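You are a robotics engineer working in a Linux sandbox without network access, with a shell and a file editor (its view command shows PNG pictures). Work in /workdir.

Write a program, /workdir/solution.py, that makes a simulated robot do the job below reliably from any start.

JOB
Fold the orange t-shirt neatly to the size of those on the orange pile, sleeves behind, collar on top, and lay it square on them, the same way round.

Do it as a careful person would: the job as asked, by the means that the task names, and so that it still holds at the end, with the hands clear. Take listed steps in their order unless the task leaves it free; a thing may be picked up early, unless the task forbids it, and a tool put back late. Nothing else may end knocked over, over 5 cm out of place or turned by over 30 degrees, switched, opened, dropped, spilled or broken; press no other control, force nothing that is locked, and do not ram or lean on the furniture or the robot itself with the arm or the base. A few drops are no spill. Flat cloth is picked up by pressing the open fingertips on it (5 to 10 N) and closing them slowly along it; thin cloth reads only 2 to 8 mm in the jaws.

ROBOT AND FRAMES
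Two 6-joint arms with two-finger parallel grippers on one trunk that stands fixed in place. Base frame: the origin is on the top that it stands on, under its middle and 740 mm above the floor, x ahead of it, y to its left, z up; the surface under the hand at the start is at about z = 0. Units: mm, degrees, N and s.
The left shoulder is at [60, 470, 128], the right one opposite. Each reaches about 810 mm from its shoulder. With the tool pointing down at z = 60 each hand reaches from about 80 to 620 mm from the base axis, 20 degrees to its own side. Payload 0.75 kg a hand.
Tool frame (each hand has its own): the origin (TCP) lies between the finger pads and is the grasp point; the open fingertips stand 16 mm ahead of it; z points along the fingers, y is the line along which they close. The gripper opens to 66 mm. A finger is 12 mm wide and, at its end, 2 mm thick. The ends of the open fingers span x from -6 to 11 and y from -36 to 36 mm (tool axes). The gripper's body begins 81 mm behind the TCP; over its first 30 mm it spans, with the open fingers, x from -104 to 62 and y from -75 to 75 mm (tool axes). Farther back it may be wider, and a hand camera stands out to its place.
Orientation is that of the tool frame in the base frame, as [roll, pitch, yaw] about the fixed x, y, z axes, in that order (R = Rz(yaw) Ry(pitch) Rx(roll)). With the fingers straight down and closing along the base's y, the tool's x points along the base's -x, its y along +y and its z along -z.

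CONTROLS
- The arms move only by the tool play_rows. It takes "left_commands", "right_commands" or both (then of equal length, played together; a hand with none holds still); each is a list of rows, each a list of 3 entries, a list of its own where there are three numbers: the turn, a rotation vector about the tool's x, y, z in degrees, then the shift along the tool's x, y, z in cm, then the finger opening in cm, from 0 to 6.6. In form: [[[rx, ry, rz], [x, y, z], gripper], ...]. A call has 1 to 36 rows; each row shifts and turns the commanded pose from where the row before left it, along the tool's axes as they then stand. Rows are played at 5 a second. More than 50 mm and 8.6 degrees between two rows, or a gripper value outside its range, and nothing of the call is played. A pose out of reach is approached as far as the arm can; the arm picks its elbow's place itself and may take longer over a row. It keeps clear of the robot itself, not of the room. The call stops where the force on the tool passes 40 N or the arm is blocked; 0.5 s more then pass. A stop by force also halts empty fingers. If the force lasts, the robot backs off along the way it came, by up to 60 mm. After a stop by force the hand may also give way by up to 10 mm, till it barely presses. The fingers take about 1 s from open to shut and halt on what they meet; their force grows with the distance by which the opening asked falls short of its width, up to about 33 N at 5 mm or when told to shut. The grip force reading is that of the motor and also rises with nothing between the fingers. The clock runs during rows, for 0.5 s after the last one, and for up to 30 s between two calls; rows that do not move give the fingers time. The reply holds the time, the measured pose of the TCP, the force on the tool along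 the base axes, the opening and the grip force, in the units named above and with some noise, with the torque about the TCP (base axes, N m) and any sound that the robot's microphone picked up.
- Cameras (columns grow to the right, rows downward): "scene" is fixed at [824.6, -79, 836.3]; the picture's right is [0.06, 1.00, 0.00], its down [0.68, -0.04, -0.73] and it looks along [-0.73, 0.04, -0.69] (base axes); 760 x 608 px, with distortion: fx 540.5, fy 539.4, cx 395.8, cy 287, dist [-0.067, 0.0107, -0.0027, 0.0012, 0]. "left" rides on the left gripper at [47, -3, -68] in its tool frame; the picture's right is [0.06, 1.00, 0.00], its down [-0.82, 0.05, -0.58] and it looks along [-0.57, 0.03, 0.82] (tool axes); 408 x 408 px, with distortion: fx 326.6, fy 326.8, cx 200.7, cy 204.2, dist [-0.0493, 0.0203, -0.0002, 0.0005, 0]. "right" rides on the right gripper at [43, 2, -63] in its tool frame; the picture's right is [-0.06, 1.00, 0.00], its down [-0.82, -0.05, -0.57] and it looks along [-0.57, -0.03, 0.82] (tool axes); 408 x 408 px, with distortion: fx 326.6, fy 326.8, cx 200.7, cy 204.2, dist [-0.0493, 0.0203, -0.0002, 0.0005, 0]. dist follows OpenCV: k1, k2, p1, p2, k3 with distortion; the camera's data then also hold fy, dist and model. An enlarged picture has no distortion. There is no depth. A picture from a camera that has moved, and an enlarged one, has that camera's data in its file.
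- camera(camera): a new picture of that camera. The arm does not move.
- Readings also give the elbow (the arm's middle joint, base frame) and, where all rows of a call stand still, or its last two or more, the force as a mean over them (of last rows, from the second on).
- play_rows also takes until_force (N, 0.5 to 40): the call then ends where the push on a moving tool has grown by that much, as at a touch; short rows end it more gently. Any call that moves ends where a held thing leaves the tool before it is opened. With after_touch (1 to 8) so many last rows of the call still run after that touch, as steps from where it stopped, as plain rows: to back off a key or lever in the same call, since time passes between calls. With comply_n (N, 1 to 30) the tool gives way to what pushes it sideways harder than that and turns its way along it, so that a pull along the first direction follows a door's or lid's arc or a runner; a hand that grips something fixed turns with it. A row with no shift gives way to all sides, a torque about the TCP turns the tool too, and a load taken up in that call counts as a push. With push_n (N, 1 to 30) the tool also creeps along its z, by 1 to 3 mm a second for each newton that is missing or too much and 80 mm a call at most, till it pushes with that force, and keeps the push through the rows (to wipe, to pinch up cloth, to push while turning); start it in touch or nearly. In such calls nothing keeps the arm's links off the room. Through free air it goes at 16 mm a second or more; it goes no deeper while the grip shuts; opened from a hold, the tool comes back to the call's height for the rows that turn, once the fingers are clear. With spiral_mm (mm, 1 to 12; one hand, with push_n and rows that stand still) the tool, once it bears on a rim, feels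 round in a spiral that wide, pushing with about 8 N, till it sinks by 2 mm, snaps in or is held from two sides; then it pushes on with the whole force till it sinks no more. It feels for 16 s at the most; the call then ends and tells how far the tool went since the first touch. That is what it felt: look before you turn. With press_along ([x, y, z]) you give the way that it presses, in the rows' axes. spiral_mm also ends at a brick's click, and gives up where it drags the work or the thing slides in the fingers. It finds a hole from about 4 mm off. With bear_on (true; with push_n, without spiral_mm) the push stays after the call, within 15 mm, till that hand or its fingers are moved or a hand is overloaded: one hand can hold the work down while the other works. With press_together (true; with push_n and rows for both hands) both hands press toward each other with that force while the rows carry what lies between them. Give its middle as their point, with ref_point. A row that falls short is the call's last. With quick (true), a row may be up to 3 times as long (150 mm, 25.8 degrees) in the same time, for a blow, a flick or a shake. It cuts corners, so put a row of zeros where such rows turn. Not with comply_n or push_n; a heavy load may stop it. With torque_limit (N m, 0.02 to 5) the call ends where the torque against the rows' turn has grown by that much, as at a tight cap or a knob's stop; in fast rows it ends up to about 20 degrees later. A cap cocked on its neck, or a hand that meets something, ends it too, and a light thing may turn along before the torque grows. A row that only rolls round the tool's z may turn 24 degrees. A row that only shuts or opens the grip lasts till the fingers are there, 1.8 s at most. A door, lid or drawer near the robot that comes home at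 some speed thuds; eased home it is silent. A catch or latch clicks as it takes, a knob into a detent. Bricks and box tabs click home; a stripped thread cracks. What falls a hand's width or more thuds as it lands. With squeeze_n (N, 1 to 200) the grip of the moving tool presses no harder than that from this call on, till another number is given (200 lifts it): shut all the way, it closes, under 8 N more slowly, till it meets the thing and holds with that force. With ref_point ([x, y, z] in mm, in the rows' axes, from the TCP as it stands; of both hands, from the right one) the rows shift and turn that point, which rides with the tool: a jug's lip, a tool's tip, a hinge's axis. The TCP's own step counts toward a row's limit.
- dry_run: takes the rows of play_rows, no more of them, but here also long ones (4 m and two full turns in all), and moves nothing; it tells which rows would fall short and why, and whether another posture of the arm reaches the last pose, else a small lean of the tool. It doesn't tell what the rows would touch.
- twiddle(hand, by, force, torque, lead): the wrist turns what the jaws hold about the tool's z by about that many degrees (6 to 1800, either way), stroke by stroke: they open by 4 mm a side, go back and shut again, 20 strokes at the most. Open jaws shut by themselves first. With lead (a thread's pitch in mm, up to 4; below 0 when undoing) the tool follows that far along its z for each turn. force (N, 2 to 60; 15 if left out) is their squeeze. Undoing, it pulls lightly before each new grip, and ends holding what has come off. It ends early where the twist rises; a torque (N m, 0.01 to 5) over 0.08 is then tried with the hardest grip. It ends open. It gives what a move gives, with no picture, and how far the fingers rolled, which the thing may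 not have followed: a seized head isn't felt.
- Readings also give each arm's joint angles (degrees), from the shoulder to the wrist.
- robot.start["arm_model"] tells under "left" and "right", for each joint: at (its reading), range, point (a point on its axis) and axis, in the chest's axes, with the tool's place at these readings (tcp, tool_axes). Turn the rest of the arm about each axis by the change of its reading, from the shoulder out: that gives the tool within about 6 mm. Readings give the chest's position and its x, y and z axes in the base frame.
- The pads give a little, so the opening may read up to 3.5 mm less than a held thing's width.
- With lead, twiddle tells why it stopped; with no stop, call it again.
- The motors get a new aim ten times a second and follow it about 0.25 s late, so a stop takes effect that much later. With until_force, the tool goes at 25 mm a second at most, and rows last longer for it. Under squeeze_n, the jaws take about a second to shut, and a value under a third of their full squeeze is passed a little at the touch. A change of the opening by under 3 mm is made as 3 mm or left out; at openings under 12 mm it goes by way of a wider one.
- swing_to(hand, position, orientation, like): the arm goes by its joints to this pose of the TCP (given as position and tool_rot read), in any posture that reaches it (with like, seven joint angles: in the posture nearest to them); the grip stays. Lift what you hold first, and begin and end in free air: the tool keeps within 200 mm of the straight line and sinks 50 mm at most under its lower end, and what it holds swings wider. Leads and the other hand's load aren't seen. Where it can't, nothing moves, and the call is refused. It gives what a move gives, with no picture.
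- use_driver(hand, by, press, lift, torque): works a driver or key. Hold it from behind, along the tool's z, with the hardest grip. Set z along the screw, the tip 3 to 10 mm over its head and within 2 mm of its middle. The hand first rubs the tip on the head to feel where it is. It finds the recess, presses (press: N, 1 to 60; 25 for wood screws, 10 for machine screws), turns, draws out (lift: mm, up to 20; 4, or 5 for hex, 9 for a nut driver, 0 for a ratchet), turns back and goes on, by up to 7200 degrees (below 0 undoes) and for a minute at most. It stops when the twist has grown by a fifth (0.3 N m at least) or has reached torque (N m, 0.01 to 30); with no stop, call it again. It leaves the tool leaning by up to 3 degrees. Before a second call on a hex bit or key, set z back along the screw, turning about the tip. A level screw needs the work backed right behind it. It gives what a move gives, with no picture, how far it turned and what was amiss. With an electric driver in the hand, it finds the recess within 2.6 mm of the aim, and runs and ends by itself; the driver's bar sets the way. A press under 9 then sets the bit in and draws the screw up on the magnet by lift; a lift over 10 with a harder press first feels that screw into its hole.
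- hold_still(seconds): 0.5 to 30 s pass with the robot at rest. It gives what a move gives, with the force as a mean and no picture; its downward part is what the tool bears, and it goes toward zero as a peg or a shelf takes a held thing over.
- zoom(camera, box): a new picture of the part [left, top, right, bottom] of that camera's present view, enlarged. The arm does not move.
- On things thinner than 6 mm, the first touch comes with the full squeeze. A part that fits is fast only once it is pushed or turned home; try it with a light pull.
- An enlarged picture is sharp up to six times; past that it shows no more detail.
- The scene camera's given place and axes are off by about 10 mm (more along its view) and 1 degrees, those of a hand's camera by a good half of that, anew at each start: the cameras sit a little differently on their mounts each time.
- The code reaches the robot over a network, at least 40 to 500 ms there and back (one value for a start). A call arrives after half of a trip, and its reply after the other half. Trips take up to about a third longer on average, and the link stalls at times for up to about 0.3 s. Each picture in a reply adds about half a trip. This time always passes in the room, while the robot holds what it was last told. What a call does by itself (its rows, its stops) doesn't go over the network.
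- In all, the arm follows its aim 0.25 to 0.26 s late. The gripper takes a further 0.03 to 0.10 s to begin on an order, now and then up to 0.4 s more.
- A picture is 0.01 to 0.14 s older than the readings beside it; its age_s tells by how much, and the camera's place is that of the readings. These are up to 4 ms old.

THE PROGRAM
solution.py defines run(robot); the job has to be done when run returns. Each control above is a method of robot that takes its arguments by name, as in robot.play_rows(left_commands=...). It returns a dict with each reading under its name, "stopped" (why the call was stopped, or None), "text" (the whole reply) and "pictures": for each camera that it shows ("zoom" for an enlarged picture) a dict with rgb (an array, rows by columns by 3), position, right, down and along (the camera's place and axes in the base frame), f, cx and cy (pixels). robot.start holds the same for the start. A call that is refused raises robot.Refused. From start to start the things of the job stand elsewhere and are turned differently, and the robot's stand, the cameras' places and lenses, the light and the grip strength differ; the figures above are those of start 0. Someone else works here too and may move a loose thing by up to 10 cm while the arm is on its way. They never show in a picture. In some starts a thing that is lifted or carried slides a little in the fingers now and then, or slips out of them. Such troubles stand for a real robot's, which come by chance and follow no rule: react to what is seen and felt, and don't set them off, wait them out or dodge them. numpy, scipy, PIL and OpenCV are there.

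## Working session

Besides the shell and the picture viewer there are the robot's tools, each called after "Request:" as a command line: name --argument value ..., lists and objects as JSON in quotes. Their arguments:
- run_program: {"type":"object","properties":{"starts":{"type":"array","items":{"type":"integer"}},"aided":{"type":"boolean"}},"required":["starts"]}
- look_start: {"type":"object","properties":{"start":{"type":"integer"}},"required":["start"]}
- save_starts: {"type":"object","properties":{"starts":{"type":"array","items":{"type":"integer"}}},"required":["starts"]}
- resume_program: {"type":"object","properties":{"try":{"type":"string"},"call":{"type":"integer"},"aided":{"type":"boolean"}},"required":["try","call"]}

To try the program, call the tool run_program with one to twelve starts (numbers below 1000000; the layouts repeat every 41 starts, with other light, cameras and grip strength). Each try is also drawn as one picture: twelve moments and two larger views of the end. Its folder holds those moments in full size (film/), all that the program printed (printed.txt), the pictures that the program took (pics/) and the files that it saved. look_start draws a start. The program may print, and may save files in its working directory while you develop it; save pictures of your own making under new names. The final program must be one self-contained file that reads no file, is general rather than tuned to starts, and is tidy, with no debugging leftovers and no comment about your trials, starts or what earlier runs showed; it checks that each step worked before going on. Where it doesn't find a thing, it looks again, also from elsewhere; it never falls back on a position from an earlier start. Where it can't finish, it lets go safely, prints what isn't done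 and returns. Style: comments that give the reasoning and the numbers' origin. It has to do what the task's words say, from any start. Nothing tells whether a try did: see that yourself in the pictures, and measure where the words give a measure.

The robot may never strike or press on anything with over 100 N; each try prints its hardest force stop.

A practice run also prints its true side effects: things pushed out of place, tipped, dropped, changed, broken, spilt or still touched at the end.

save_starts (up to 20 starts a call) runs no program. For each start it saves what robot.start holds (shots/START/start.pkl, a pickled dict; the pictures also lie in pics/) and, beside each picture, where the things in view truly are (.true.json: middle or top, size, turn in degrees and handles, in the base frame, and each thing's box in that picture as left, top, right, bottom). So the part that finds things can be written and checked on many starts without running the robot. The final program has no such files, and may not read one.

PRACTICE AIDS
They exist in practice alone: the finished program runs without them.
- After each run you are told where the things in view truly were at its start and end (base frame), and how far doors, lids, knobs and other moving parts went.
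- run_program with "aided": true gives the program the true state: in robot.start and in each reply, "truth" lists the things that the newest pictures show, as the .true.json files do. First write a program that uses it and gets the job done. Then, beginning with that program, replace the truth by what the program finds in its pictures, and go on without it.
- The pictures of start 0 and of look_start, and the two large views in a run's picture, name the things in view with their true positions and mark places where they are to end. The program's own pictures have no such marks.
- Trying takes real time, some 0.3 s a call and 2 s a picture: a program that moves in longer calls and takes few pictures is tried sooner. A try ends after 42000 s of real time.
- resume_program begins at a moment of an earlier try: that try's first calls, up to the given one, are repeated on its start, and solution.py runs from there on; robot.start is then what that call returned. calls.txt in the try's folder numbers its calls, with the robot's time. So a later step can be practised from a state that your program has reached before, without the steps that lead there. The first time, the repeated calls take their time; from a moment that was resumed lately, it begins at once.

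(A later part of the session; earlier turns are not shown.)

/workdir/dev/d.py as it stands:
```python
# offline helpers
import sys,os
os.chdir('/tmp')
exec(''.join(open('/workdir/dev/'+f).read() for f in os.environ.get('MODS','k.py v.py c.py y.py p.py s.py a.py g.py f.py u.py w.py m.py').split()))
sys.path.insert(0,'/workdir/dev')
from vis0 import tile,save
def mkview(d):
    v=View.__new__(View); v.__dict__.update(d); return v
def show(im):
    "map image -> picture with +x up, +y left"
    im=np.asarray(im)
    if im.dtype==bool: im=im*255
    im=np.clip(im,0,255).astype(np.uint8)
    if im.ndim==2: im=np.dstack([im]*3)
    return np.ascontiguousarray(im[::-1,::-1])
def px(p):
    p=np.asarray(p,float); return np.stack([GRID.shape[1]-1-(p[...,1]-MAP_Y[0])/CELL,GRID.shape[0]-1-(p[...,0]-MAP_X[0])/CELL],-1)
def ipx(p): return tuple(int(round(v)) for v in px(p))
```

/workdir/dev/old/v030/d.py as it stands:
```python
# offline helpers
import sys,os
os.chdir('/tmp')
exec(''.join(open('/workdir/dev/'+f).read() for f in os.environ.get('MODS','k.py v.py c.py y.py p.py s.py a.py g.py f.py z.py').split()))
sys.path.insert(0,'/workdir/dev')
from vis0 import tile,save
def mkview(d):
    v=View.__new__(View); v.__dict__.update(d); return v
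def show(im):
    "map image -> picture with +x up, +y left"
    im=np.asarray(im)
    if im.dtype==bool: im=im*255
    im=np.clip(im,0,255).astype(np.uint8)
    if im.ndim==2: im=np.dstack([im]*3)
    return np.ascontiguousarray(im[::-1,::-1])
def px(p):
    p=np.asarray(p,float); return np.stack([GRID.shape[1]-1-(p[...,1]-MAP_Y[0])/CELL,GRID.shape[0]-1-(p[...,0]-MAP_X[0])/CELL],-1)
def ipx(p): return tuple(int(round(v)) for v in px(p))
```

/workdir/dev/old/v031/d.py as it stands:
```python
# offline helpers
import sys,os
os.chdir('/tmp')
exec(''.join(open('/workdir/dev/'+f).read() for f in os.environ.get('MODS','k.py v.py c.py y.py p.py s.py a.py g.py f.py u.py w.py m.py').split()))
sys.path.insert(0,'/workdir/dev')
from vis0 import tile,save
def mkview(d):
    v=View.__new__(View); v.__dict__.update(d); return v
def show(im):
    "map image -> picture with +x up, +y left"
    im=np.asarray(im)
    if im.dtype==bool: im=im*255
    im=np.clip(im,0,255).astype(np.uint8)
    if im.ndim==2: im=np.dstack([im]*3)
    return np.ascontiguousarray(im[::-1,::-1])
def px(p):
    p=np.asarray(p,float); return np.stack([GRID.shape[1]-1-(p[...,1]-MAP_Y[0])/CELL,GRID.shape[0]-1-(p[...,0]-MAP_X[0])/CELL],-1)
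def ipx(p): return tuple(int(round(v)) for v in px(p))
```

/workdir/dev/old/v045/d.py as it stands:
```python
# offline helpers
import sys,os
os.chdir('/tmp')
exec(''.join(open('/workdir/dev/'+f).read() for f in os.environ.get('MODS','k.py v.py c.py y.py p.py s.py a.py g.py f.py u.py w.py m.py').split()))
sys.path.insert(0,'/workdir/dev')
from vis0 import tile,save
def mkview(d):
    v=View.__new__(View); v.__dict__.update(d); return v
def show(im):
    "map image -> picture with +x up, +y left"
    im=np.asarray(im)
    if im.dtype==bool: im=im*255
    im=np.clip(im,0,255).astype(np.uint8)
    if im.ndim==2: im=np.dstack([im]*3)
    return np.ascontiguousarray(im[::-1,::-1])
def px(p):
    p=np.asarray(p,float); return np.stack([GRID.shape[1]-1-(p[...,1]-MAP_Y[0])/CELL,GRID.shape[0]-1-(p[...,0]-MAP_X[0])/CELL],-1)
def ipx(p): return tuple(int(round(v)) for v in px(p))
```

View /tmp/a.png

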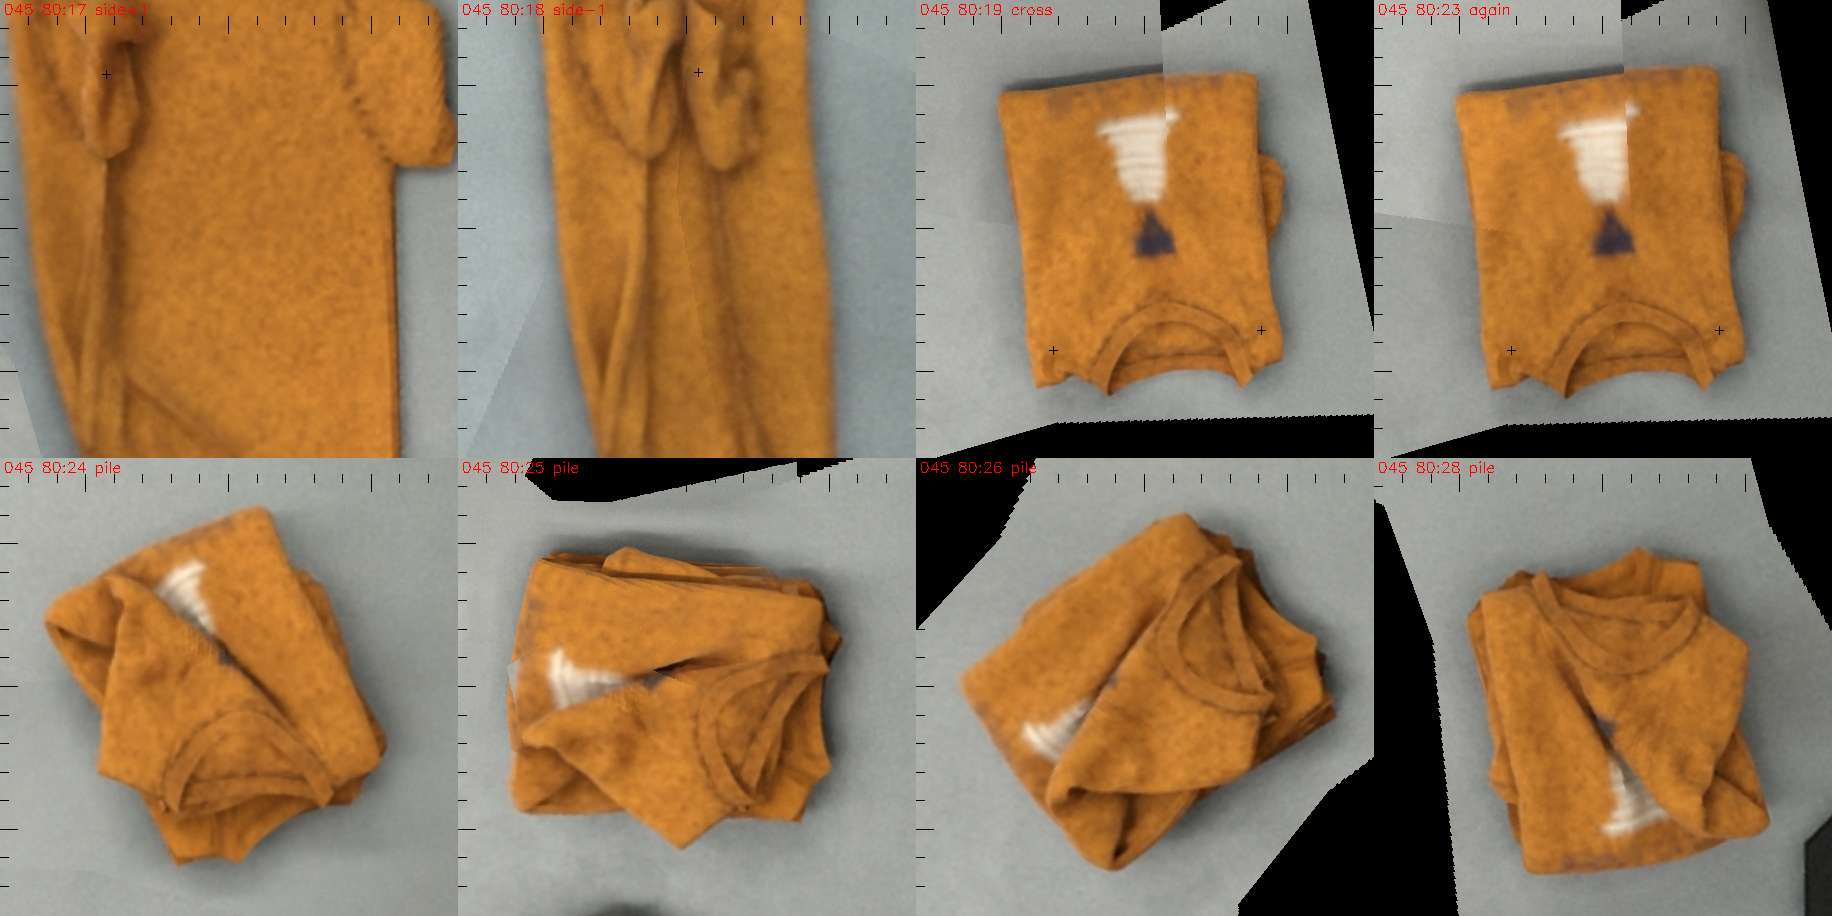

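```bash
cd /workdir/dev; cat w.py; ls ../runs/045_start80 | head -60; f=$(ls ../runs/045_start80/*.txt); echo $f
```

```text
# ---------------------------------------------------------------------------
# Onto the pile
# ---------------------------------------------------------------------------
# Hung from one hand a folded shirt falls apart, and dragged it shoves the pile's top shirt off.
# So each hand slides a finger under one side, near the collar, and holds all layers there.

SCOOP_TILT, SCOOP_OPENING = -55.0, 60.0  # any flatter, and the finger rail would meet the table
SCOOP_RUN, SCOOP_DEPTH = 24.0, 36.0      # the lower finger glides from this far outside to this far under
# From the lower fingertip to the middle between both, forward and up.
SCOOP_AHEAD, SCOOP_RISE = (SCOOP_OPENING / 2 + 1) * toward(-SCOOP_TILT)
FROM_FOLD = 135.0  # the hem's half still reaches well between the fingers
TAUT = 11.0        # each hand draws this far outward, or the shirt sags between them
# The fold's end droops, by about 80 mm. On this arc it meets the pile's edge whatever its droop, and is
# then drawn taut. Rows of how far the grips are from that edge, and how high over the pile; at the
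# last height the lower finger can drop, as the jaws open, without dragging the pile.
LAY_ARC = np.array([[35, 145], [45, 112], [72, 82], [102, 60], [118, 44], [FROM_FOLD - 5, 31]])
PATS_AT = (-62.0, -24.0, 18.0)  # along the shirt, where the fold and the sleeves puff it up


def plan_transfer(stack, mask, pile):
    """The Carry that takes the folded shirt from the table onto the pile, or None."""
    spine = stack.point(np.array([FROM_FOLD - stack.length / 2, 0.0]))
    first = heading(stack.up)
    last = first + wrap(heading(pile.up) - first)
    fold_end = pile.centre - (stack.length + pile.length) / 4 * pile.up
    arc = [[*(fold_end + along * pile.up), pile.top + high, last] for along, high in LAY_ARC]
    poses = np.vstack([[*spine, 70, first], [*(spine - 20 * stack.up), 140, first],
                       smooth([[*(spine - 30 * stack.up), arc[0][2], first], arc[0]], 80), arc[1:]])
    ways = {}
    for side in (1, -1):
        out = side * left_of(stack.up)
        reach = edge_at(mask, spine, out) - SCOOP_AHEAD
        rows = [[*(spine + (reach + step) * out), SCOOP_RISE, first] for step in (SCOOP_RUN, -SCOOP_DEPTH)]
        rows += [[*((x, y) + side * (reach - SCOOP_DEPTH + TAUT * (z > 70)) * toward(angle + 90)), z, angle]
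                 for x, y, z, angle in poses]
        ways['left' if out[1] > 0 else 'right'] = np.c_[np.array(rows) + [0, 0, 0, 90 * side - 90],
                                                        np.tile([0, SCOOP_TILT], (len(rows), 1))]
    return easiest([Carry(ways, SCOOP_OPENING, 22.0, (0, 12, -12), give=20.0, boxes=[(pile, slice(5))])])


def plan_pats(pile, along):
    """Both hands' open fingers, laid low, press the shirt on the pile flat from both sides."""
    options = []
    for lean in (50.0, 38.0):
        ways = {}
        for side in (1, -1):
            inward = -side * left_of(pile.up)
            tip = pile.point(np.array([along, side * 36.0]))
            ways['left' if inward[1] < 0 else 'right'] = np.array(
                [[*tip, pile.top + high, heading(inward), lean] for high in (9, 75)])
        options.append(Carry(ways, FULLY_OPEN, 16.0, (0,), level=True, give=12.0, hover_z=70.0))
    return next((carry for carry in options if carry.possible), None)


def transfer_costs(stack, pile, poses):
    """For many poses of the pile: below 1 where both hands can lay the shirt on it, even if a push
    should miss by a few centimetres, else inf."""
    ups = directions_of(poses[:, 2])
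    # The hands need the room at the shirt's sides, so the pile has to stay behind them.
    behind = FROM_FOLD - stack.length / 2 - stack.local(placed(pile.rim(), poses[:, :2], ups))[..., 0].max(-1)
    # An arm reaches the start of the arc while its wrist is less than 600 mm from its shoulder.
    wrists = placed(np.array([[LAY_ARC[0, 0] - pile.length / 2, -230.0 * SIDE[hand]] for hand in HANDS]), poses[:, :2], ups)
    spans = distance(wrists, [SHOULDER[hand][:2] for hand in HANDS]).max(-1)
    costs = np.max([(65 - behind) / 23, (spans - 520) / 65, (42 - pile.gaps(poses, stack)) / 26,
                    np.abs(wrap(poses[:, 2] - stack.pose[2])) / 36], 0)
    return np.where(costs < 1, costs, np.inf)


def scoop(arms, carry):
    hover(arms, carry)
    felt = feel_table(arms, carry.postures(1))
    # A tilted finger jams if it presses while it slides, so it keeps 2 mm above the table.
    steps = [[{hand: shifted(hand, path[1], part * (carry.ways[hand][1] - carry.ways[hand][0])[:3])
               for hand, path in carry.paths.items()}] for part in np.linspace(0, 1, 6)]
    shut(arms, glide(arms, steps, {hand: height + 2 for hand, height in felt.items()}, 8))
    return felt


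def transfer(arms, carry):
    felt = scoop(arms, carry)
    log('  scooped', {h: (arms.tip(h), arms.width(h)) for h in HANDS})  #D
    try:
        follow(arms, carry, 3, len(carry) - 5)
        glide(arms, [[carry.postures(number) for number in numbers] for numbers in ((-5,), (-4, -3), (-2,), (-1,))],
              felt, carry.pace)
        check_grip(arms, HANDS)
    except Blocked:
        # What a hand still holds goes back to the bare table, the way it came.
        reached = 1 + np.argmin(distance(carry.ways['left'][:, :3], arms.tip('left')))
        arms.play([(carry.postures(number), None, carry.pace) for number in range(max(reached, 3), 2, -1)])
        raise
    let_go(arms, HANDS, 30.0, {hand: np.r_[55 * toward(way[-1, 3] + 90), 16] for hand, way in carry.ways.items()})


def pat(arms, pile):
    for along in PATS_AT:
        if carry := plan_pats(pile, along):
            with suppress(Blocked):
                hover(arms, carry)
                arms.play([(carry.postures(1), None, carry.pace), (carry.postures(2), None, 30)])
calls.txt
film
film.png
log.txt
look01.pkl
look02.pkl
look03.pkl
look04.pkl
look05.pkl
look06.pkl
look07.pkl
look08.pkl
look09.pkl
look10.pkl
look11.pkl
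look12.pkl
look13.pkl
look14.pkl
look15.pkl
look16.pkl
look17.pkl
look18.pkl
look19.pkl
look20.pkl
look21.pkl
look22.pkl
look23.pkl
look24.pkl
look25.pkl
look26.pkl
look27.pkl
look28.pkl
pics
printed.txt
solution.py
../runs/045_start80/calls.txt ../runs/045_start80/log.txt ../runs/045_start80/printed.txt
```

```bash
cd /workdir/dev; cat a.py
```

```text
# ---------------------------------------------------------------------------
# Taking hold of cloth and carrying it
# ---------------------------------------------------------------------------

HOVER_Z = 85.0     # fingertips clear a heap
AIM_Z = 28.0       # here the lag of the soft joints is read and made up for
PRESS_Z = -3.0     # the cloth is met at 3 mm and the arm gives about 1 mm a newton: 5 to 10 N
PRESS_SLIDE = 5.0  # under that push the soft joints let the fingertips slide this far outward
FELT_MOST = 11.0   # the table is felt up to 7 mm higher than reckoned
LANDING_PACE = 16.0  # mm a row, for the last step down to the table
TOUCH_GAP = 5.0    # what the arm is not to touch, it keeps this far from
EMPTY = 1.0        # shut jaws read 0, and 2 to 8 mm with cloth


def solve_path(hand, way, skew, flip, level, give, hover_z):
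    """(strain, postures) that hover over the way's first row and go through all its rows, or None.
    The jaws are alike both ways round; flip -1 is the way round opposite to the rows' heading."""
    path, strains = [], []
    for *point, yaw, lean, tilt in [[*way[0, :2], way[0, 2] + hover_z, *way[0, 3:]], *way]:
        wish = (yaw + skew + 90 * (1 - flip), flip * lean, flip * tilt)
        # Giving way to stay near the last posture is safe only where that has a bound.
        before = path[-1] if path and give < 90 else None
        q = posture(hand, np.array(point), wish[0], level or len(path) < 2, *wish[1:], before)
        if q is None or (path and np.abs(q - path[-1]).max() > 110):
            return None
        strains.append(1 - forward(hand, q)[3][:, 2] @ tool_axes(*wish)[:, 2])
        if path and strains[-1] > 1 - np.cos(np.radians(give)):
            return None
        path.append(q)
    path = np.array(path)
    if not allowed(hand, np.vstack([between(a, b, 4) for a, b in zip(path, path[1:])]), leeway=5).all():
        return None
    return 3 * strains[1] + strains[-1] + np.mean(strains) + np.abs(path[:, 5]).max() / 1500 + abs(skew) / 100, path


def touches(hand, path, box, postures=slice(None), parts=slice(None)):
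    """Whether these parts of the arm come too near to a box on the table, in these postures of the path."""
    centres = balls(hand, path[postures])[..., parts, :]
    beyond = np.concatenate([np.abs(box.local(centres[..., :2])) - (box.length / 2, box.width / 2),
                             centres[..., 2:] - box.top], -1)
    return (distance(np.maximum(beyond, 0), 0) < BALL_RADII[parts] + TOUCH_GAP).any()


class Carry:
    """One grip with one or both hands, and the way that the fingertips go from there."""

    def __init__(self, ways, opening=44.0, pace=ROW_MM, skews=(0, 25, -25), level=False, give=180.0, hover_z=HOVER_Z,
                 boxes=()):
        """ways: for each hand rows of x, y, z, the heading of the ridge in its jaws, lean and tilt.
        skews: by how much the ridge may be turned where the arm could not reach otherwise.
        level: the tilt is kept all the way. give: by how many degrees the fingers may point otherwise.
        boxes: things to keep clear of, each as the arguments of touches after the postures."""
        self.ways = {hand: np.pad(way, ((0, 0), (0, 6 - way.shape[1]))) for hand, way in ways.items()}
        self.opening, self.pace = opening, pace
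        self.footprint = None  # points round where the cloth will lie
        self.paths, self.strain = {}, np.inf
        choices = []
        for hand, way in self.ways.items():
            found = []
            for skew in skews:
                if min((strain for strain, _ in found), default=1) > 0.6 or (len(ways) == 2 and len(skews) > 3):
                    found += filter(None, (solve_path(hand, way, skew, flip, level, give, hover_z) for flip in (1, -1)))
            found = [(strain, path) for strain, path in found if not any(touches(hand, path, *box) for box in boxes)]
            if not found:
                return
            choices.append(found)
        for chosen in sorted(product(*choices), key=lambda chosen: sum(strain for strain, _ in chosen)):
            paths = {hand: path for hand, (_, path) in zip(ways, chosen)}
            if len(ways) == 1 or arm_gap(paths) > ARM_GAP:
                self.paths, self.strain = paths, sum(strain for strain, _ in chosen)
                return

    @property
    def possible(self):
        return np.isfinite(self.strain)

    def postures(self, number):
        """Number 0 hovers, number 1 is at the first row."""
        return {hand: path[number] for hand, path in self.paths.items()}

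    def __len__(self):
        return 1 + len(next(iter(self.ways.values())))


def easiest(carries):
    return min((carry for carry in carries if carry and carry.possible), key=lambda carry: carry.strain, default=None)


def first_possible(costs, build, traits, tries=30):
    """The cheapest candidate that the arms can carry out. Those whose traits are less than 1
    from a failed one's would likely fail too, and so move down the list."""
    ranks = costs.copy()
    for _ in range(tries):
        number = np.argmin(ranks)
        if np.isinf(ranks[number]):
            break
        carry = build(number)
        if carry and carry.possible:
            carry.strain += costs[number] / 30
            return carry
        ranks[distance(traits, traits[number]) < 1] += 8
        ranks[number] = np.inf
    return None


def pinch_strain(hand, points, yaws):
    """For many points at once: by how much the hand must lean to pinch there; inf where it cannot."""
    leans = np.arange(-45.0, 46, 15)
    strain = np.full(len(points), np.inf)
    for flip in (0, 180):
        axes = tool_axes(np.asarray(yaws, float)[..., None] + flip, leans)
        good = reaches(hand, lifted(points, 0.0)[:, None], axes, 36)
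        strain = np.minimum(strain, np.where(good, 3 - 3 * np.cos(np.radians(leans)), np.inf).min(1))
    return strain


def smooth(corners, spacing=70.0):
    """Rows along a polyline, no more than spacing mm and 45 degrees of heading apart."""
    corners = np.array(corners, float)
    rows = [corners[0]]
    for a, b in zip(corners, corners[1:]):
        count = max(1, distance(a[:3], b[:3]) / spacing, np.abs(a - b)[3:4].sum() / 45)
        rows += list(between(a, b, int(np.ceil(count))))
    return np.array(rows)


def hover(arms, carry):
    hands = list(carry.paths)
    for hand in HANDS:
        if hand not in hands:
            arms.go_park(hand)
    for order in (hands, hands[::-1], hands):
        if all(arms.travel(hand, carry.paths[hand][0], carry.opening) for hand in order):
            return
        arms.go_park()
    raise Blocked('no way to the cloth')


def check_grip(arms, hands):
    if min(arms.width(hand) for hand in hands) < EMPTY:
        raise Blocked('no cloth in the fingers')


def shut(arms, postures):
    arms.play([(postures, 0.0, ROW_MM)])
    arms.holding = set(postures)
    check_grip(arms, postures)


def press_z(hand, q):
    """The arm is the stiffer the nearer to its foot it presses."""
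    return np.interp(distance(fingertip(hand, q)[:2], SHOULDER[hand][:2]), [230, 420], [0, PRESS_Z])


def pinch(arms, carry):
    hover(arms, carry)
    down = carry.postures(1)
    over = {hand: shifted(hand, q, [0, 0, AIM_Z]) for hand, q in down.items()}
    arms.play([(over, None, 30)])
    pressed = {}
    for hand, q in down.items():
        lag = np.clip(fingertip(hand, over[hand]) - arms.tip(hand), -10, 10)
        inward = unit(SHOULDER[hand][:2] - arms.tip(hand)[:2])
        pressed[hand] = shifted(hand, q, lag + [*PRESS_SLIDE * inward, press_z(hand, q)])
    arms.play([(pressed, None, 14)])
    shut(arms, pressed)
    log('pinched', [(h, arms.tip(h), fingertip(h, down[h]), arms.width(h)) for h in down])  #D


def follow(arms, carry, first=2, last=None):
    heights = np.min([way[:, 2] for way in carry.ways.values()], 0)
    arms.play([(carry.postures(number), None, carry.pace if heights[number - 1] > 16 else LANDING_PACE)
               for number in range(first, last or len(carry))])
    check_grip(arms, carry.paths)


def feel_table(arms, postures):
    """Sets the fingertips down where they should just meet the table, and tells how much higher they do."""
    over = {hand: shifted(hand, q, [0, 0, 22]) for hand, q in postures.items()}
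    arms.play([(over, None, 20)])
    lags = {hand: np.clip(fingertip(hand, q) - arms.tip(hand), -10, 10) for hand, q in over.items()}
    arms.play([({hand: shifted(hand, q, lags[hand] + [0, 0, press_z(hand, q) + 1]) for hand, q in postures.items()}, None, 10)])
    felt = {hand: (arms.tip(hand) - fingertip(hand, q))[2] for hand, q in postures.items()}
    log('  felt', felt)  #D
    if max(felt.values()) > FELT_MOST:
        raise Blocked('the fingertips came down on something')
    return felt


def glide(arms, stretches, rises, pace, most=(np.inf, np.inf)):
    """Follows lists of postures, each hand higher by its rise. After each list the soft joints' lag
    is read and made up for. most: how far a hand may lag and ride up. Returns the last aims."""
    lags = {hand: np.array([0, 0, 2.0]) for hand in rises}
    for stretch in stretches:
        aims = [{hand: shifted(hand, q, lags[hand] + [0, 0, rises[hand]]) for hand, q in postures.items()}
                for postures in stretch]
        arms.play([(postures, None, pace) for postures in aims])
        for hand, q in stretch[-1].items():
            short = fingertip(hand, q) + [0, 0, rises[hand]] - arms.tip(hand)
            if np.hypot(*short[:2]) > most[0] or -short[2] > most[1]:
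                raise Blocked('the fingertips are held up')
            lags[hand] += np.array([0.5, 0.5, 0.8]) * np.clip(short, -8, 8)
    return aims[-1]


def let_go(arms, hands, opening, outs=None):
    """Opens a little, so as not to shove the cloth, draws the fingers out of it and rises.
    outs: each hand's way out; along its fingers if not given."""
    def next_step(postures, choices):
        postures = dict(postures)
        for hand, q in postures.items():
            postures[hand] = next((choice for choice in choices(hand, q) if allowed(hand, choice, 10)
                                   and arms.keeps_apart({**postures, hand: choice})), q)
        return postures

    def ways_out(hand, q):
        out = outs[hand] if outs else np.array([0, 0, 4]) - 26 * forward(hand, q)[3][:, 2]
        return [shifted(hand, q, part * out) for part in (1, 0.6)]

    def ways_up(hand, q):
        # Where the arm is too short to rise straight, it swings up from the shoulder.
        return [shifted(hand, q, [0, 0, 65]), q - [0, 7, 0, 0, 0, 0], shifted(hand, q, [0, 0, 30])]

    here = {hand: arms.aim(hand) for hand in hands}
    free = next_step(here, ways_out)
    arms.holding = set()
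    with suppress(Blocked):
        arms.play([(here, opening, ROW_MM)])
    with suppress(Blocked):
        arms.play([(free, None, 18), (next_step(free, ways_up), None, 30)])


def pinch_and_carry(arms, carry):
    pinch(arms, carry)
    follow(arms, carry)
    let_go(arms, list(carry.paths), carry.opening - 16)


def release(arms, hands, opening):
    """Lets go. Cloth that a stopped move has left hanging might fall off the table, so one hand
    first takes it to the front of the robot and lowers it there."""
    hanging = [hand for hand in sorted(arms.holding) if arms.width(hand) > EMPTY and arms.tip(hand)[2] > 180]
    if hanging:
        keeper = max(hanging, key=arms.width)
        hands = [keeper]
        let_go(arms, [other(keeper)], opening)
        arms.go_park(other(keeper))
        for z in (380.0, 100.0):
            with suppress(Blocked):
                arms.travel(keeper, posture(keeper, np.array([220.0, 70 * SIDE[keeper], z]), -65.0 * SIDE[keeper]), 0.0)
    let_go(arms, hands, opening)


# ---------------------------------------------------------------------------
# Where there is room
# ---------------------------------------------------------------------------

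TO_ROBOT = np.minimum(distance(GRID, 0) - POLE_FOOT_RADIUS,
                      np.min([distance(GRID, SHOULDER[hand][:2]) for hand in HANDS], 0) - ARM_FOOT_RADIUS)
EDGE_GAP = 10.0  # cloth that ends this far from the table's edge leaves a fingertip room to stand


class Room:
    """The free part of the table."""

    def __init__(self, pile, far_edge):
        x, y = GRID[..., 0], GRID[..., 1]
        self.pile, self.far_edge = pile, far_edge
        self.to_ends = np.minimum.reduce([x + 70, y - FREE_Y[0] - WALL_GAP, FREE_Y[1] - WALL_GAP - y])
        self.to_edge = np.minimum(far_edge - x, self.to_ends)
        self.to_things = np.minimum(signed_distance(polygon_mask(pile.corners())) - 8, TO_ROBOT)
        self.clearance = np.minimum(self.to_things, self.to_edge)

    def can_pinch(self, point):
        """Whether both open fingertips find the table there."""
        return point[0] < self.far_edge - 16

    def crowding(self, points, margin=25.0):
        """How much points (..., n, 2) lack of their margin to anything."""
        return (np.maximum(margin - map_value(self.clearance, points), 0)**2).mean(-1)**0.5


def placings(step=30.0, angle_step=15.0):
    """A grid of places and headings on the table: the places, the headings and their unit vectors."""
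    x, y, angle = (part.ravel() for part in np.meshgrid(
        np.arange(30.0, 620, step), np.arange(-420.0, 421, step), np.arange(0.0, 360, angle_step)))
    return np.c_[x, y], angle, directions_of(angle)


def placed(shape, places, directions):
    """A shape (n, 2) at each of the places, its x along each of the directions."""
    lefts = directions[..., ::-1] * (-1, 1)
    return places[..., None, :] + shape[..., :1] * directions[..., None, :] + shape[..., 1:] * lefts[..., None, :]


def stretch(hand, points, easy=570.0):
    """How far points lie beyond where the hand reaches with its fingers about down."""
    far = distance(points, SHOULDER[hand][:2])
    return np.maximum(far - easy, 0) + np.maximum(230 - far, 0)
```

```bash
cd /workdir/dev; grep -n -A22 "CARRY transfer" ../runs/045_start80/log.txt | cut -c1-260; echo; for d in ../runs/04[25]_start*; do echo $d $(grep -h "scooped" $d/log.txt | tail -1 | cut -c1-170); done
```

```text
464:CARRY transfer 0.11 {'right': (array([ 184.8, -102.2,   25.4, -175.8]), array([ 422.2, -251.5,   73. , -151.1])), 'left': (array([ 171.1,   84.7,   25.4, -355.8]), array([ 379. , -173.2,   73. , -331.1]))}
465-  play t=891.1 rows 14 sim 3.7 real 2 r tip [ 183.4 -104.3  105.5] err [-1.5 -1.9 -4.7] F [ 3.   5.6 -1.4] w 59.6/0
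466-  play t=895.6 rows 18 sim 4.5 real 2 l tip [177.1  83.3 112.6] err [ 5.8 -1.2  2.2] F [ 1.3 -1.1  2.5] w 59.9/0
467-  play t=897.0 rows 4 sim 1.4 real 1 l tip [175.2  82.4  50.2] err [ 3.8 -2.3  2.9] F [ 0.7 -1.6  3.2] w 59.9/0 r tip [ 186.  -105.4   47.9] err [ 0.9 -3.1  0.6] F [0.8 0.8 3.7] w 59.6/0
468-  play t=898.2 rows 3 sim 1.2 real 1 l tip [175.5  85.   27.3] err [ 8.1 -1.7  6.3] F [-0.8  7.9 13.6] w 59.0/0 r tip [ 187.8 -102.9   26.9] err [ 3.9 -3.9  3.6] F [-1.2 -4.6 11. ] w 58.7/0
469-  felt {'right': np.float64(1.534622901628758), 'left': np.float64(1.9164053828109715)}
470-  play t=899.3 rows 2 sim 1.1 real 1 l tip [174.5  85.7  27.2] err [ 3.2  1.  -4. ] F [-0.7 -0.1 -2.7] w 59.4/0 r tip [ 186.2 -105.2   27.2] err [ 1.3 -2.8 -3.6] F [ 3.4  4.9 -3.3] w 59.2/0
471-  play t=900.3 rows 2 sim 1.0 real 1 l tip [173.8  76.7  30.6] err [ 3.4  4.4 -2.3] F [-1.1  5.   1.2] w 59.9/0 r tip [183.4 -97.   28.4] err [-0.1 -8.1 -3.7] F [-1.2 -3.9  2.1] w 59.6/0
472-  play t=901.4 rows 2 sim 1.1 real 4 l tip [174.5  62.5  29.1] err [ 4.2  4.2 -2.8] F [-1.9  4.9  2.2] w 59.9/0 r tip [182.9 -82.6  28. ] err [ 0.1 -9.  -4.5] F [-1.4 -4.5  1.5] w 59.6/0
473-  play t=902.4 rows 2 sim 1.0 real 10 l tip [174.4  49.7  28.8] err [ 4.   4.3 -3.3] F [-2.   5.6  2.1] w 59.9/0 r tip [182.8 -68.4  29.5] err [ 0.7 -8.9 -3.8] F [-1.3 -4.3  0.6] w 59.6/1
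474-  play t=903.5 rows 2 sim 1.1 real 10 l tip [175.1  37.8  29.2] err [ 4.1  4.7 -3.2] F [-1.7  6.5  2. ] w 59.9/0 r tip [181.7 -55.5  28.2] err [ 0.8 -9.  -4.6] F [-2.4 -4.9  1.4] w 59.6/0
475-  play t=904.5 rows 2 sim 1.0 real 9 l tip [175.9  24.7  28.7] err [ 4.2  4.1 -3.8] F [-1.2  4.9  1.1] w 59.9/0 r tip [180.7 -43.2  28.2] err [ 1.  -9.3 -5.2] F [-2.1 -4.8  1.7] w 59.6/0
476-  play t=906.1 rows 1 sim 1.6 real 25 l tip [174.7  24.1  27.9] err [ 3.1  3.3 -4.5] F [-1.7  3.1  0.8] w 9.4/22 r tip [180.3 -42.7  27.3] err [ 0.6 -8.7 -6. ] F [-1.9 -5.   1.5] w 9.5/22
477-  scooped {'left': (array([174.7,  24.1,  27.9]), 9.4), 'right': (array([180.3, -42.7,  27.3]), 9.5)}
478-  play t=912.5 rows 28 sim 6.4 real 113 l tip [ 459.7 -128.3  177.5] err [-2.4 -1.2 -9.3] F [-8.6 11.4 -2.8] w 9.4/22 r tip [ 502.3 -206.   186.5] err [-3.  -0.2 -0.4] F [-13.1  -2.1  -2.4] w 9.5/22
479-  play t=913.5 rows 2 sim 1.0 real 14 l tip [ 457.2 -131.6  156.2] err [ 3.6  0.4 -1.6] F [ 1.6 -1.9  3.6] w 9.4/22 r tip [ 496.4 -209.4  146.6] err [  0.1   1.3 -11. ] F [12.7  2.6 -1.8] w 9.5/22
480-  play t=915.0 rows 4 sim 1.5 real 21 l tip [ 404.4 -159.9  105.5] err [ 2.7 -0.1 -0.2] F [ 2.1 -1.1  1.9] w 9.4/22 r tip [ 445.8 -238.4  105. ] err [-0.9  0.3 -7. ] F [ 8.8  2.2 -2.2] w 9.5/22
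481-  play t=916.0 rows 2 sim 1.0 real 14 l tip [ 391.7 -167.8   87.7] err [ 4.3 -0.4 -0.7] F [ 2.6 -1.3  2.9] w 9.4/22 r tip [ 432.7 -245.8   88.2] err [-0.4  0.4 -6.6] F [ 9.1  2.  -2. ] w 9.5/22
482-  play t=916.8 rows 1 sim 0.8 real 11 l tip [ 381.3 -172.9   75.3] err [ 5.5  0.  -0.2] F [ 1.6 -1.6  2.9] w 9.4/22 r tip [ 421.7 -251.5   76.1] err [-0.9  0.4 -5.1] F [ 8.2  2.  -2.5] w 9.5/22
483-  play t=917.9 rows 1 sim 1.1 real 11 l tip [ 380.9 -172.5   74.8] err [ 5.2  0.4 -0.8] F [ 0.5 -2.1  2.2] w 30.4/0 r tip [ 421.4 -252.2   76.3] err [-1.2 -0.3 -4.9] F [3.4 1.2 0.2] w 30.4/0
484-  play t=919.9 rows 7 sim 2.0 real 15 l tip [ 380.1 -169.7  110. ] err [  4.4   3.  -30. ] F [-0.6 -0.8 -4. ] w 30.4/0 r tip [ 446.4 -301.3  152.1] err [ -2.7  -1.2 -10.2] F [-0.2  0.2 -4.2] w 30.4/0
485-  play t=922.8 rows 11 sim 2.9 real 20 r tip [ 487.7 -210.3  120.5] err [-2.2 -4.2 -0.4] F [-10.2  -1.4  -0.1] w 66.1/0
486-  play t=925.7 rows 11 sim 2.9 real 22 l tip [ 453.8 -143.4  113.2] err [-1.3 -0.8 -7.7] F [-9.1 12.4 -1.7] w 66.1/0

../runs/042_start104
../runs/042_start112 scooped {'left': (array([176.4, 44.5, 26. ]), 7.8), 'right': (array([174.6, -47.9, 27.8]), 6.5)}
../runs/042_start52 scooped {'left': (array([171.5, 28.6, 29.2]), 8.3), 'right': (array([178.7, -37.7, 29.9]), 8.1)}
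../runs/042_start58 scooped {'left': (array([166.3, 36. , 28.1]), 7.7), 'right': (array([178.5, -26.7, 27.9]), 8.6)}
../runs/042_start62 scooped {'left': (array([165.8, 17.3, 28.9]), 9.2), 'right': (array([175.1, -48.3, 28.1]), 7.8)}
../runs/042_start66 scooped {'left': (array([177. , 10.2, 29.2]), 10.7), 'right': (array([182.4, -62.5, 27.5]), 7.8)}
../runs/042_start74 scooped {'left': (array([167.6, 33.7, 28.7]), 9.1), 'right': (array([169. , -25.8, 29.7]), 9.0)}
../runs/042_start78 scooped {'left': (array([179.9, 23.3, 29.1]), 8.4), 'right': (array([182.7, -37.5, 27.2]), 8.0)}
../runs/042_start82 scooped {'left': (array([170. , 14.5, 28.3]), 6.5), 'right': (array([170.3, -57.5, 28.1]), 9.1)}
../runs/042_start84 scooped {'left': (array([177.9, 41. , 29.4]), 9.3), 'right': (array([182.8, -35.6, 27.3]), 9.9)}
../runs/042_start88 scooped {'left': (array([169.5, 34.7, 30. ]), 7.0), 'right': (array([172.1, -36.4, 27.5]), 7.3)}
../runs/042_start90 scooped {'left': (array([169.8, 55.3, 27.6]), 8.5), 'right': (array([183.1, -30.9, 28.2]), 8.7)}
../runs/045_start125 scooped {'left': (array([168.6, 26.6, 27.6]), 8.5), 'right': (array([176.8, -45.8, 27.3]), 7.5)}
../runs/045_start145 scooped {'left': (array([166.3, 51.5, 29.8]), 7.6), 'right': (array([169.5, -30.4, 27.6]), 8.4)}
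../runs/045_start153 scooped {'left': (array([177.4, 18.8, 27.8]), 8.2), 'right': (array([165.4, -55. , 27.6]), 8.9)}
../runs/045_start186 scooped {'left': (array([175.3, 32. , 28.2]), 8.8), 'right': (array([174.3, -43.5, 26.1]), 10.2)}
../runs/045_start51 scooped {'left': (array([173.5, 32.8, 28.1]), 8.2), 'right': (array([171.1, -40.3, 27. ]), 8.6)}
../runs/045_start53 scooped {'left': (array([174.8, 20.6, 32.4]), 9.1), 'right': (array([181.7, -45.3, 30.1]), 8.1)}
../runs/045_start60 scooped {'left': (array([168.5, 30.1, 29. ]), 7.1), 'right': (array([179.6, -40.3, 28.8]), 9.0)}
../runs/045_start61 scooped {'left': (array([169.2, 16.4, 28. ]), 10.1), 'right': (array([176.3, -38.5, 29.6]), 8.2)}
../runs/045_start73 scooped {'left': (array([164. , 39.5, 28.3]), 7.4), 'right': (array([168. , -23.9, 28.7]), 9.0)}
../runs/045_start80 scooped {'left': (array([174.7, 24.1, 27.9]), 9.4), 'right': (array([180.3, -42.7, 27.3]), 9.5)}
../runs/045_start85 scooped {'left': (array([167.4, 16.7, 28.2]), 11.1), 'right': (array([171. , -43.4, 28.3]), 6.4)}
../runs/045_start96 scooped {'left': (array([178.5, 40.3, 28.3]), 6.8), 'right': (array([176.2, -43.2, 27.6]), 6.9)}
```

```bash
cd /workdir/dev; tail -130 ../runs/045_start80/calls.txt | cut -c1-200 | head -80; cat looks.py
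```

```text
398 832.2 s play_rows
399 833.5 s play_rows
400 835.0 s play_rows
401 837.6 s play_rows
402 838.5 s play_rows
403 840.1 s play_rows
404 842.8 s play_rows
405 846.5 s play_rows
406 847.3 s play_rows
407 847.5 s camera
408 852.8 s play_rows
409 854.6 s play_rows
410 856.0 s play_rows
411 857.3 s play_rows
412 859.1 s play_rows
413 861.0 s play_rows
414 862.4 s play_rows
415 864.0 s play_rows
416 864.8 s play_rows
417 866.4 s play_rows
418 870.1 s play_rows
419 873.5 s play_rows
420 874.3 s play_rows
421 874.4 s camera
422 875.6 s play_rows
423 876.5 s play_rows
424 876.6 s camera
425 880.1 s play_rows
426 883.7 s play_rows
427 884.5 s play_rows
428 884.7 s camera
429 886.5 s play_rows
430 887.4 s play_rows
431 887.5 s camera
432 891.1 s play_rows
433 895.6 s play_rows
434 897.0 s play_rows
435 898.2 s play_rows
436 899.3 s play_rows
437 900.3 s play_rows
438 901.4 s play_rows
439 902.4 s play_rows
440 903.5 s play_rows
441 904.5 s play_rows
442 906.1 s play_rows
443 912.5 s play_rows
444 913.5 s play_rows
445 915.0 s play_rows
446 916.0 s play_rows
447 916.8 s play_rows
448 917.9 s play_rows
449 919.9 s play_rows
450 922.8 s play_rows
451 925.7 s play_rows
452 928.0 s play_rows
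453 928.8 s play_rows
454 929.7 s play_rows
455 931.9 s play_rows
456 932.8 s play_rows
457 933.6 s play_rows
458 935.9 s play_rows
459 939.7 s play_rows
460 942.6 s play_rows
461 945.9 s play_rows
462 946.7 s play_rows
463 946.8 s camera
464 948.0 s play_rows
465 948.9 s play_rows
466 949.0 s camera
467 954.2 s play_rows
468 956.1 s play_rows
469 957.6 s play_rows
470 958.8 s play_rows
471 960.3 s play_rows
472 961.7 s play_rows
473 963.1 s play_rows
474 964.6 s play_rows
475 966.0 s play_rows
476 966.9 s play_rows
477 968.5 s play_rows
exec(open('/workdir/dev/d.py').read())
import glob
def load_look(f,z=CLOTH_Z):
    D=pickle.load(open(f,'rb')); p=Stack(**{k:D['pile'][k] for k in ('centre','up','width','length','top')})
    return D,p,TableMap([mkview(d) for d in D['views']],z,pile=p)
def crop_look(f,half=150,scale=1.0):
    D,p,T=load_look(f); im=show(T.colour)
    m=pieces(T.orange&~polygon_mask(p.corners(14)))[0]
    for t in D['truth'] or []:
        if 'own_corners' in t:
            for k,c in enumerate(t['own_corners']): cv2.circle(im,ipx(c[:2]),3,(255,0,0) if k<2 else (0,0,255),-1)
            cv2.circle(im,ipx(t['neck'][:2]),3,(0,160,0),-1)
    for g in D.get('marks',[]): cv2.drawMarker(im,ipx(g),(0,0,0),cv2.MARKER_CROSS,8)
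    o=outline(m); c=ipx((o.min(0)+o.max(0))/2)
    im=np.pad(im,((300,300),(300,300),(0,0)))[c[1]+300-half:c[1]+300+half,c[0]+300-half:c[0]+300+half].copy()
    im=cv2.resize(im,None,fx=scale,fy=scale,interpolation=cv2.INTER_AREA if scale<1 else cv2.INTER_CUBIC)
    cv2.putText(im,f.split('_start')[1].replace('/look',':')[:-4]+' %.0f'%(area(m)/1000),(3,14),0,.5,(255,0,0),1)
    return im
if __name__=='__main__':
    run=sys.argv[1]; first=int(sys.argv[2]); n=int(sys.argv[3]); scale=float(sys.argv[4]); ims=[]
    ds=[f'/workdir/runs/{run}_start{s}' for s in sys.argv[5:]] or sorted(glob.glob(f'/workdir/runs/{run}_*'))
    for d in ds:
        fs=sorted(glob.glob(d+'/look*.pkl'))[first-1:first-1+n]
        ims+=[crop_look(f,160,scale) for f in fs]
        if n<8 and len(ds)>6: ims+=[np.zeros((10,10,3),np.uint8)]*(n-len(fs))
        else: ims+=[np.zeros((10,10,3),np.uint8)]*(-len(fs)%min(n,7))
    cols=n*max(1,int(1600/(320*scale*n))) if n<8 else 7
    save('/tmp/a.png',tile(ims,cols))
```

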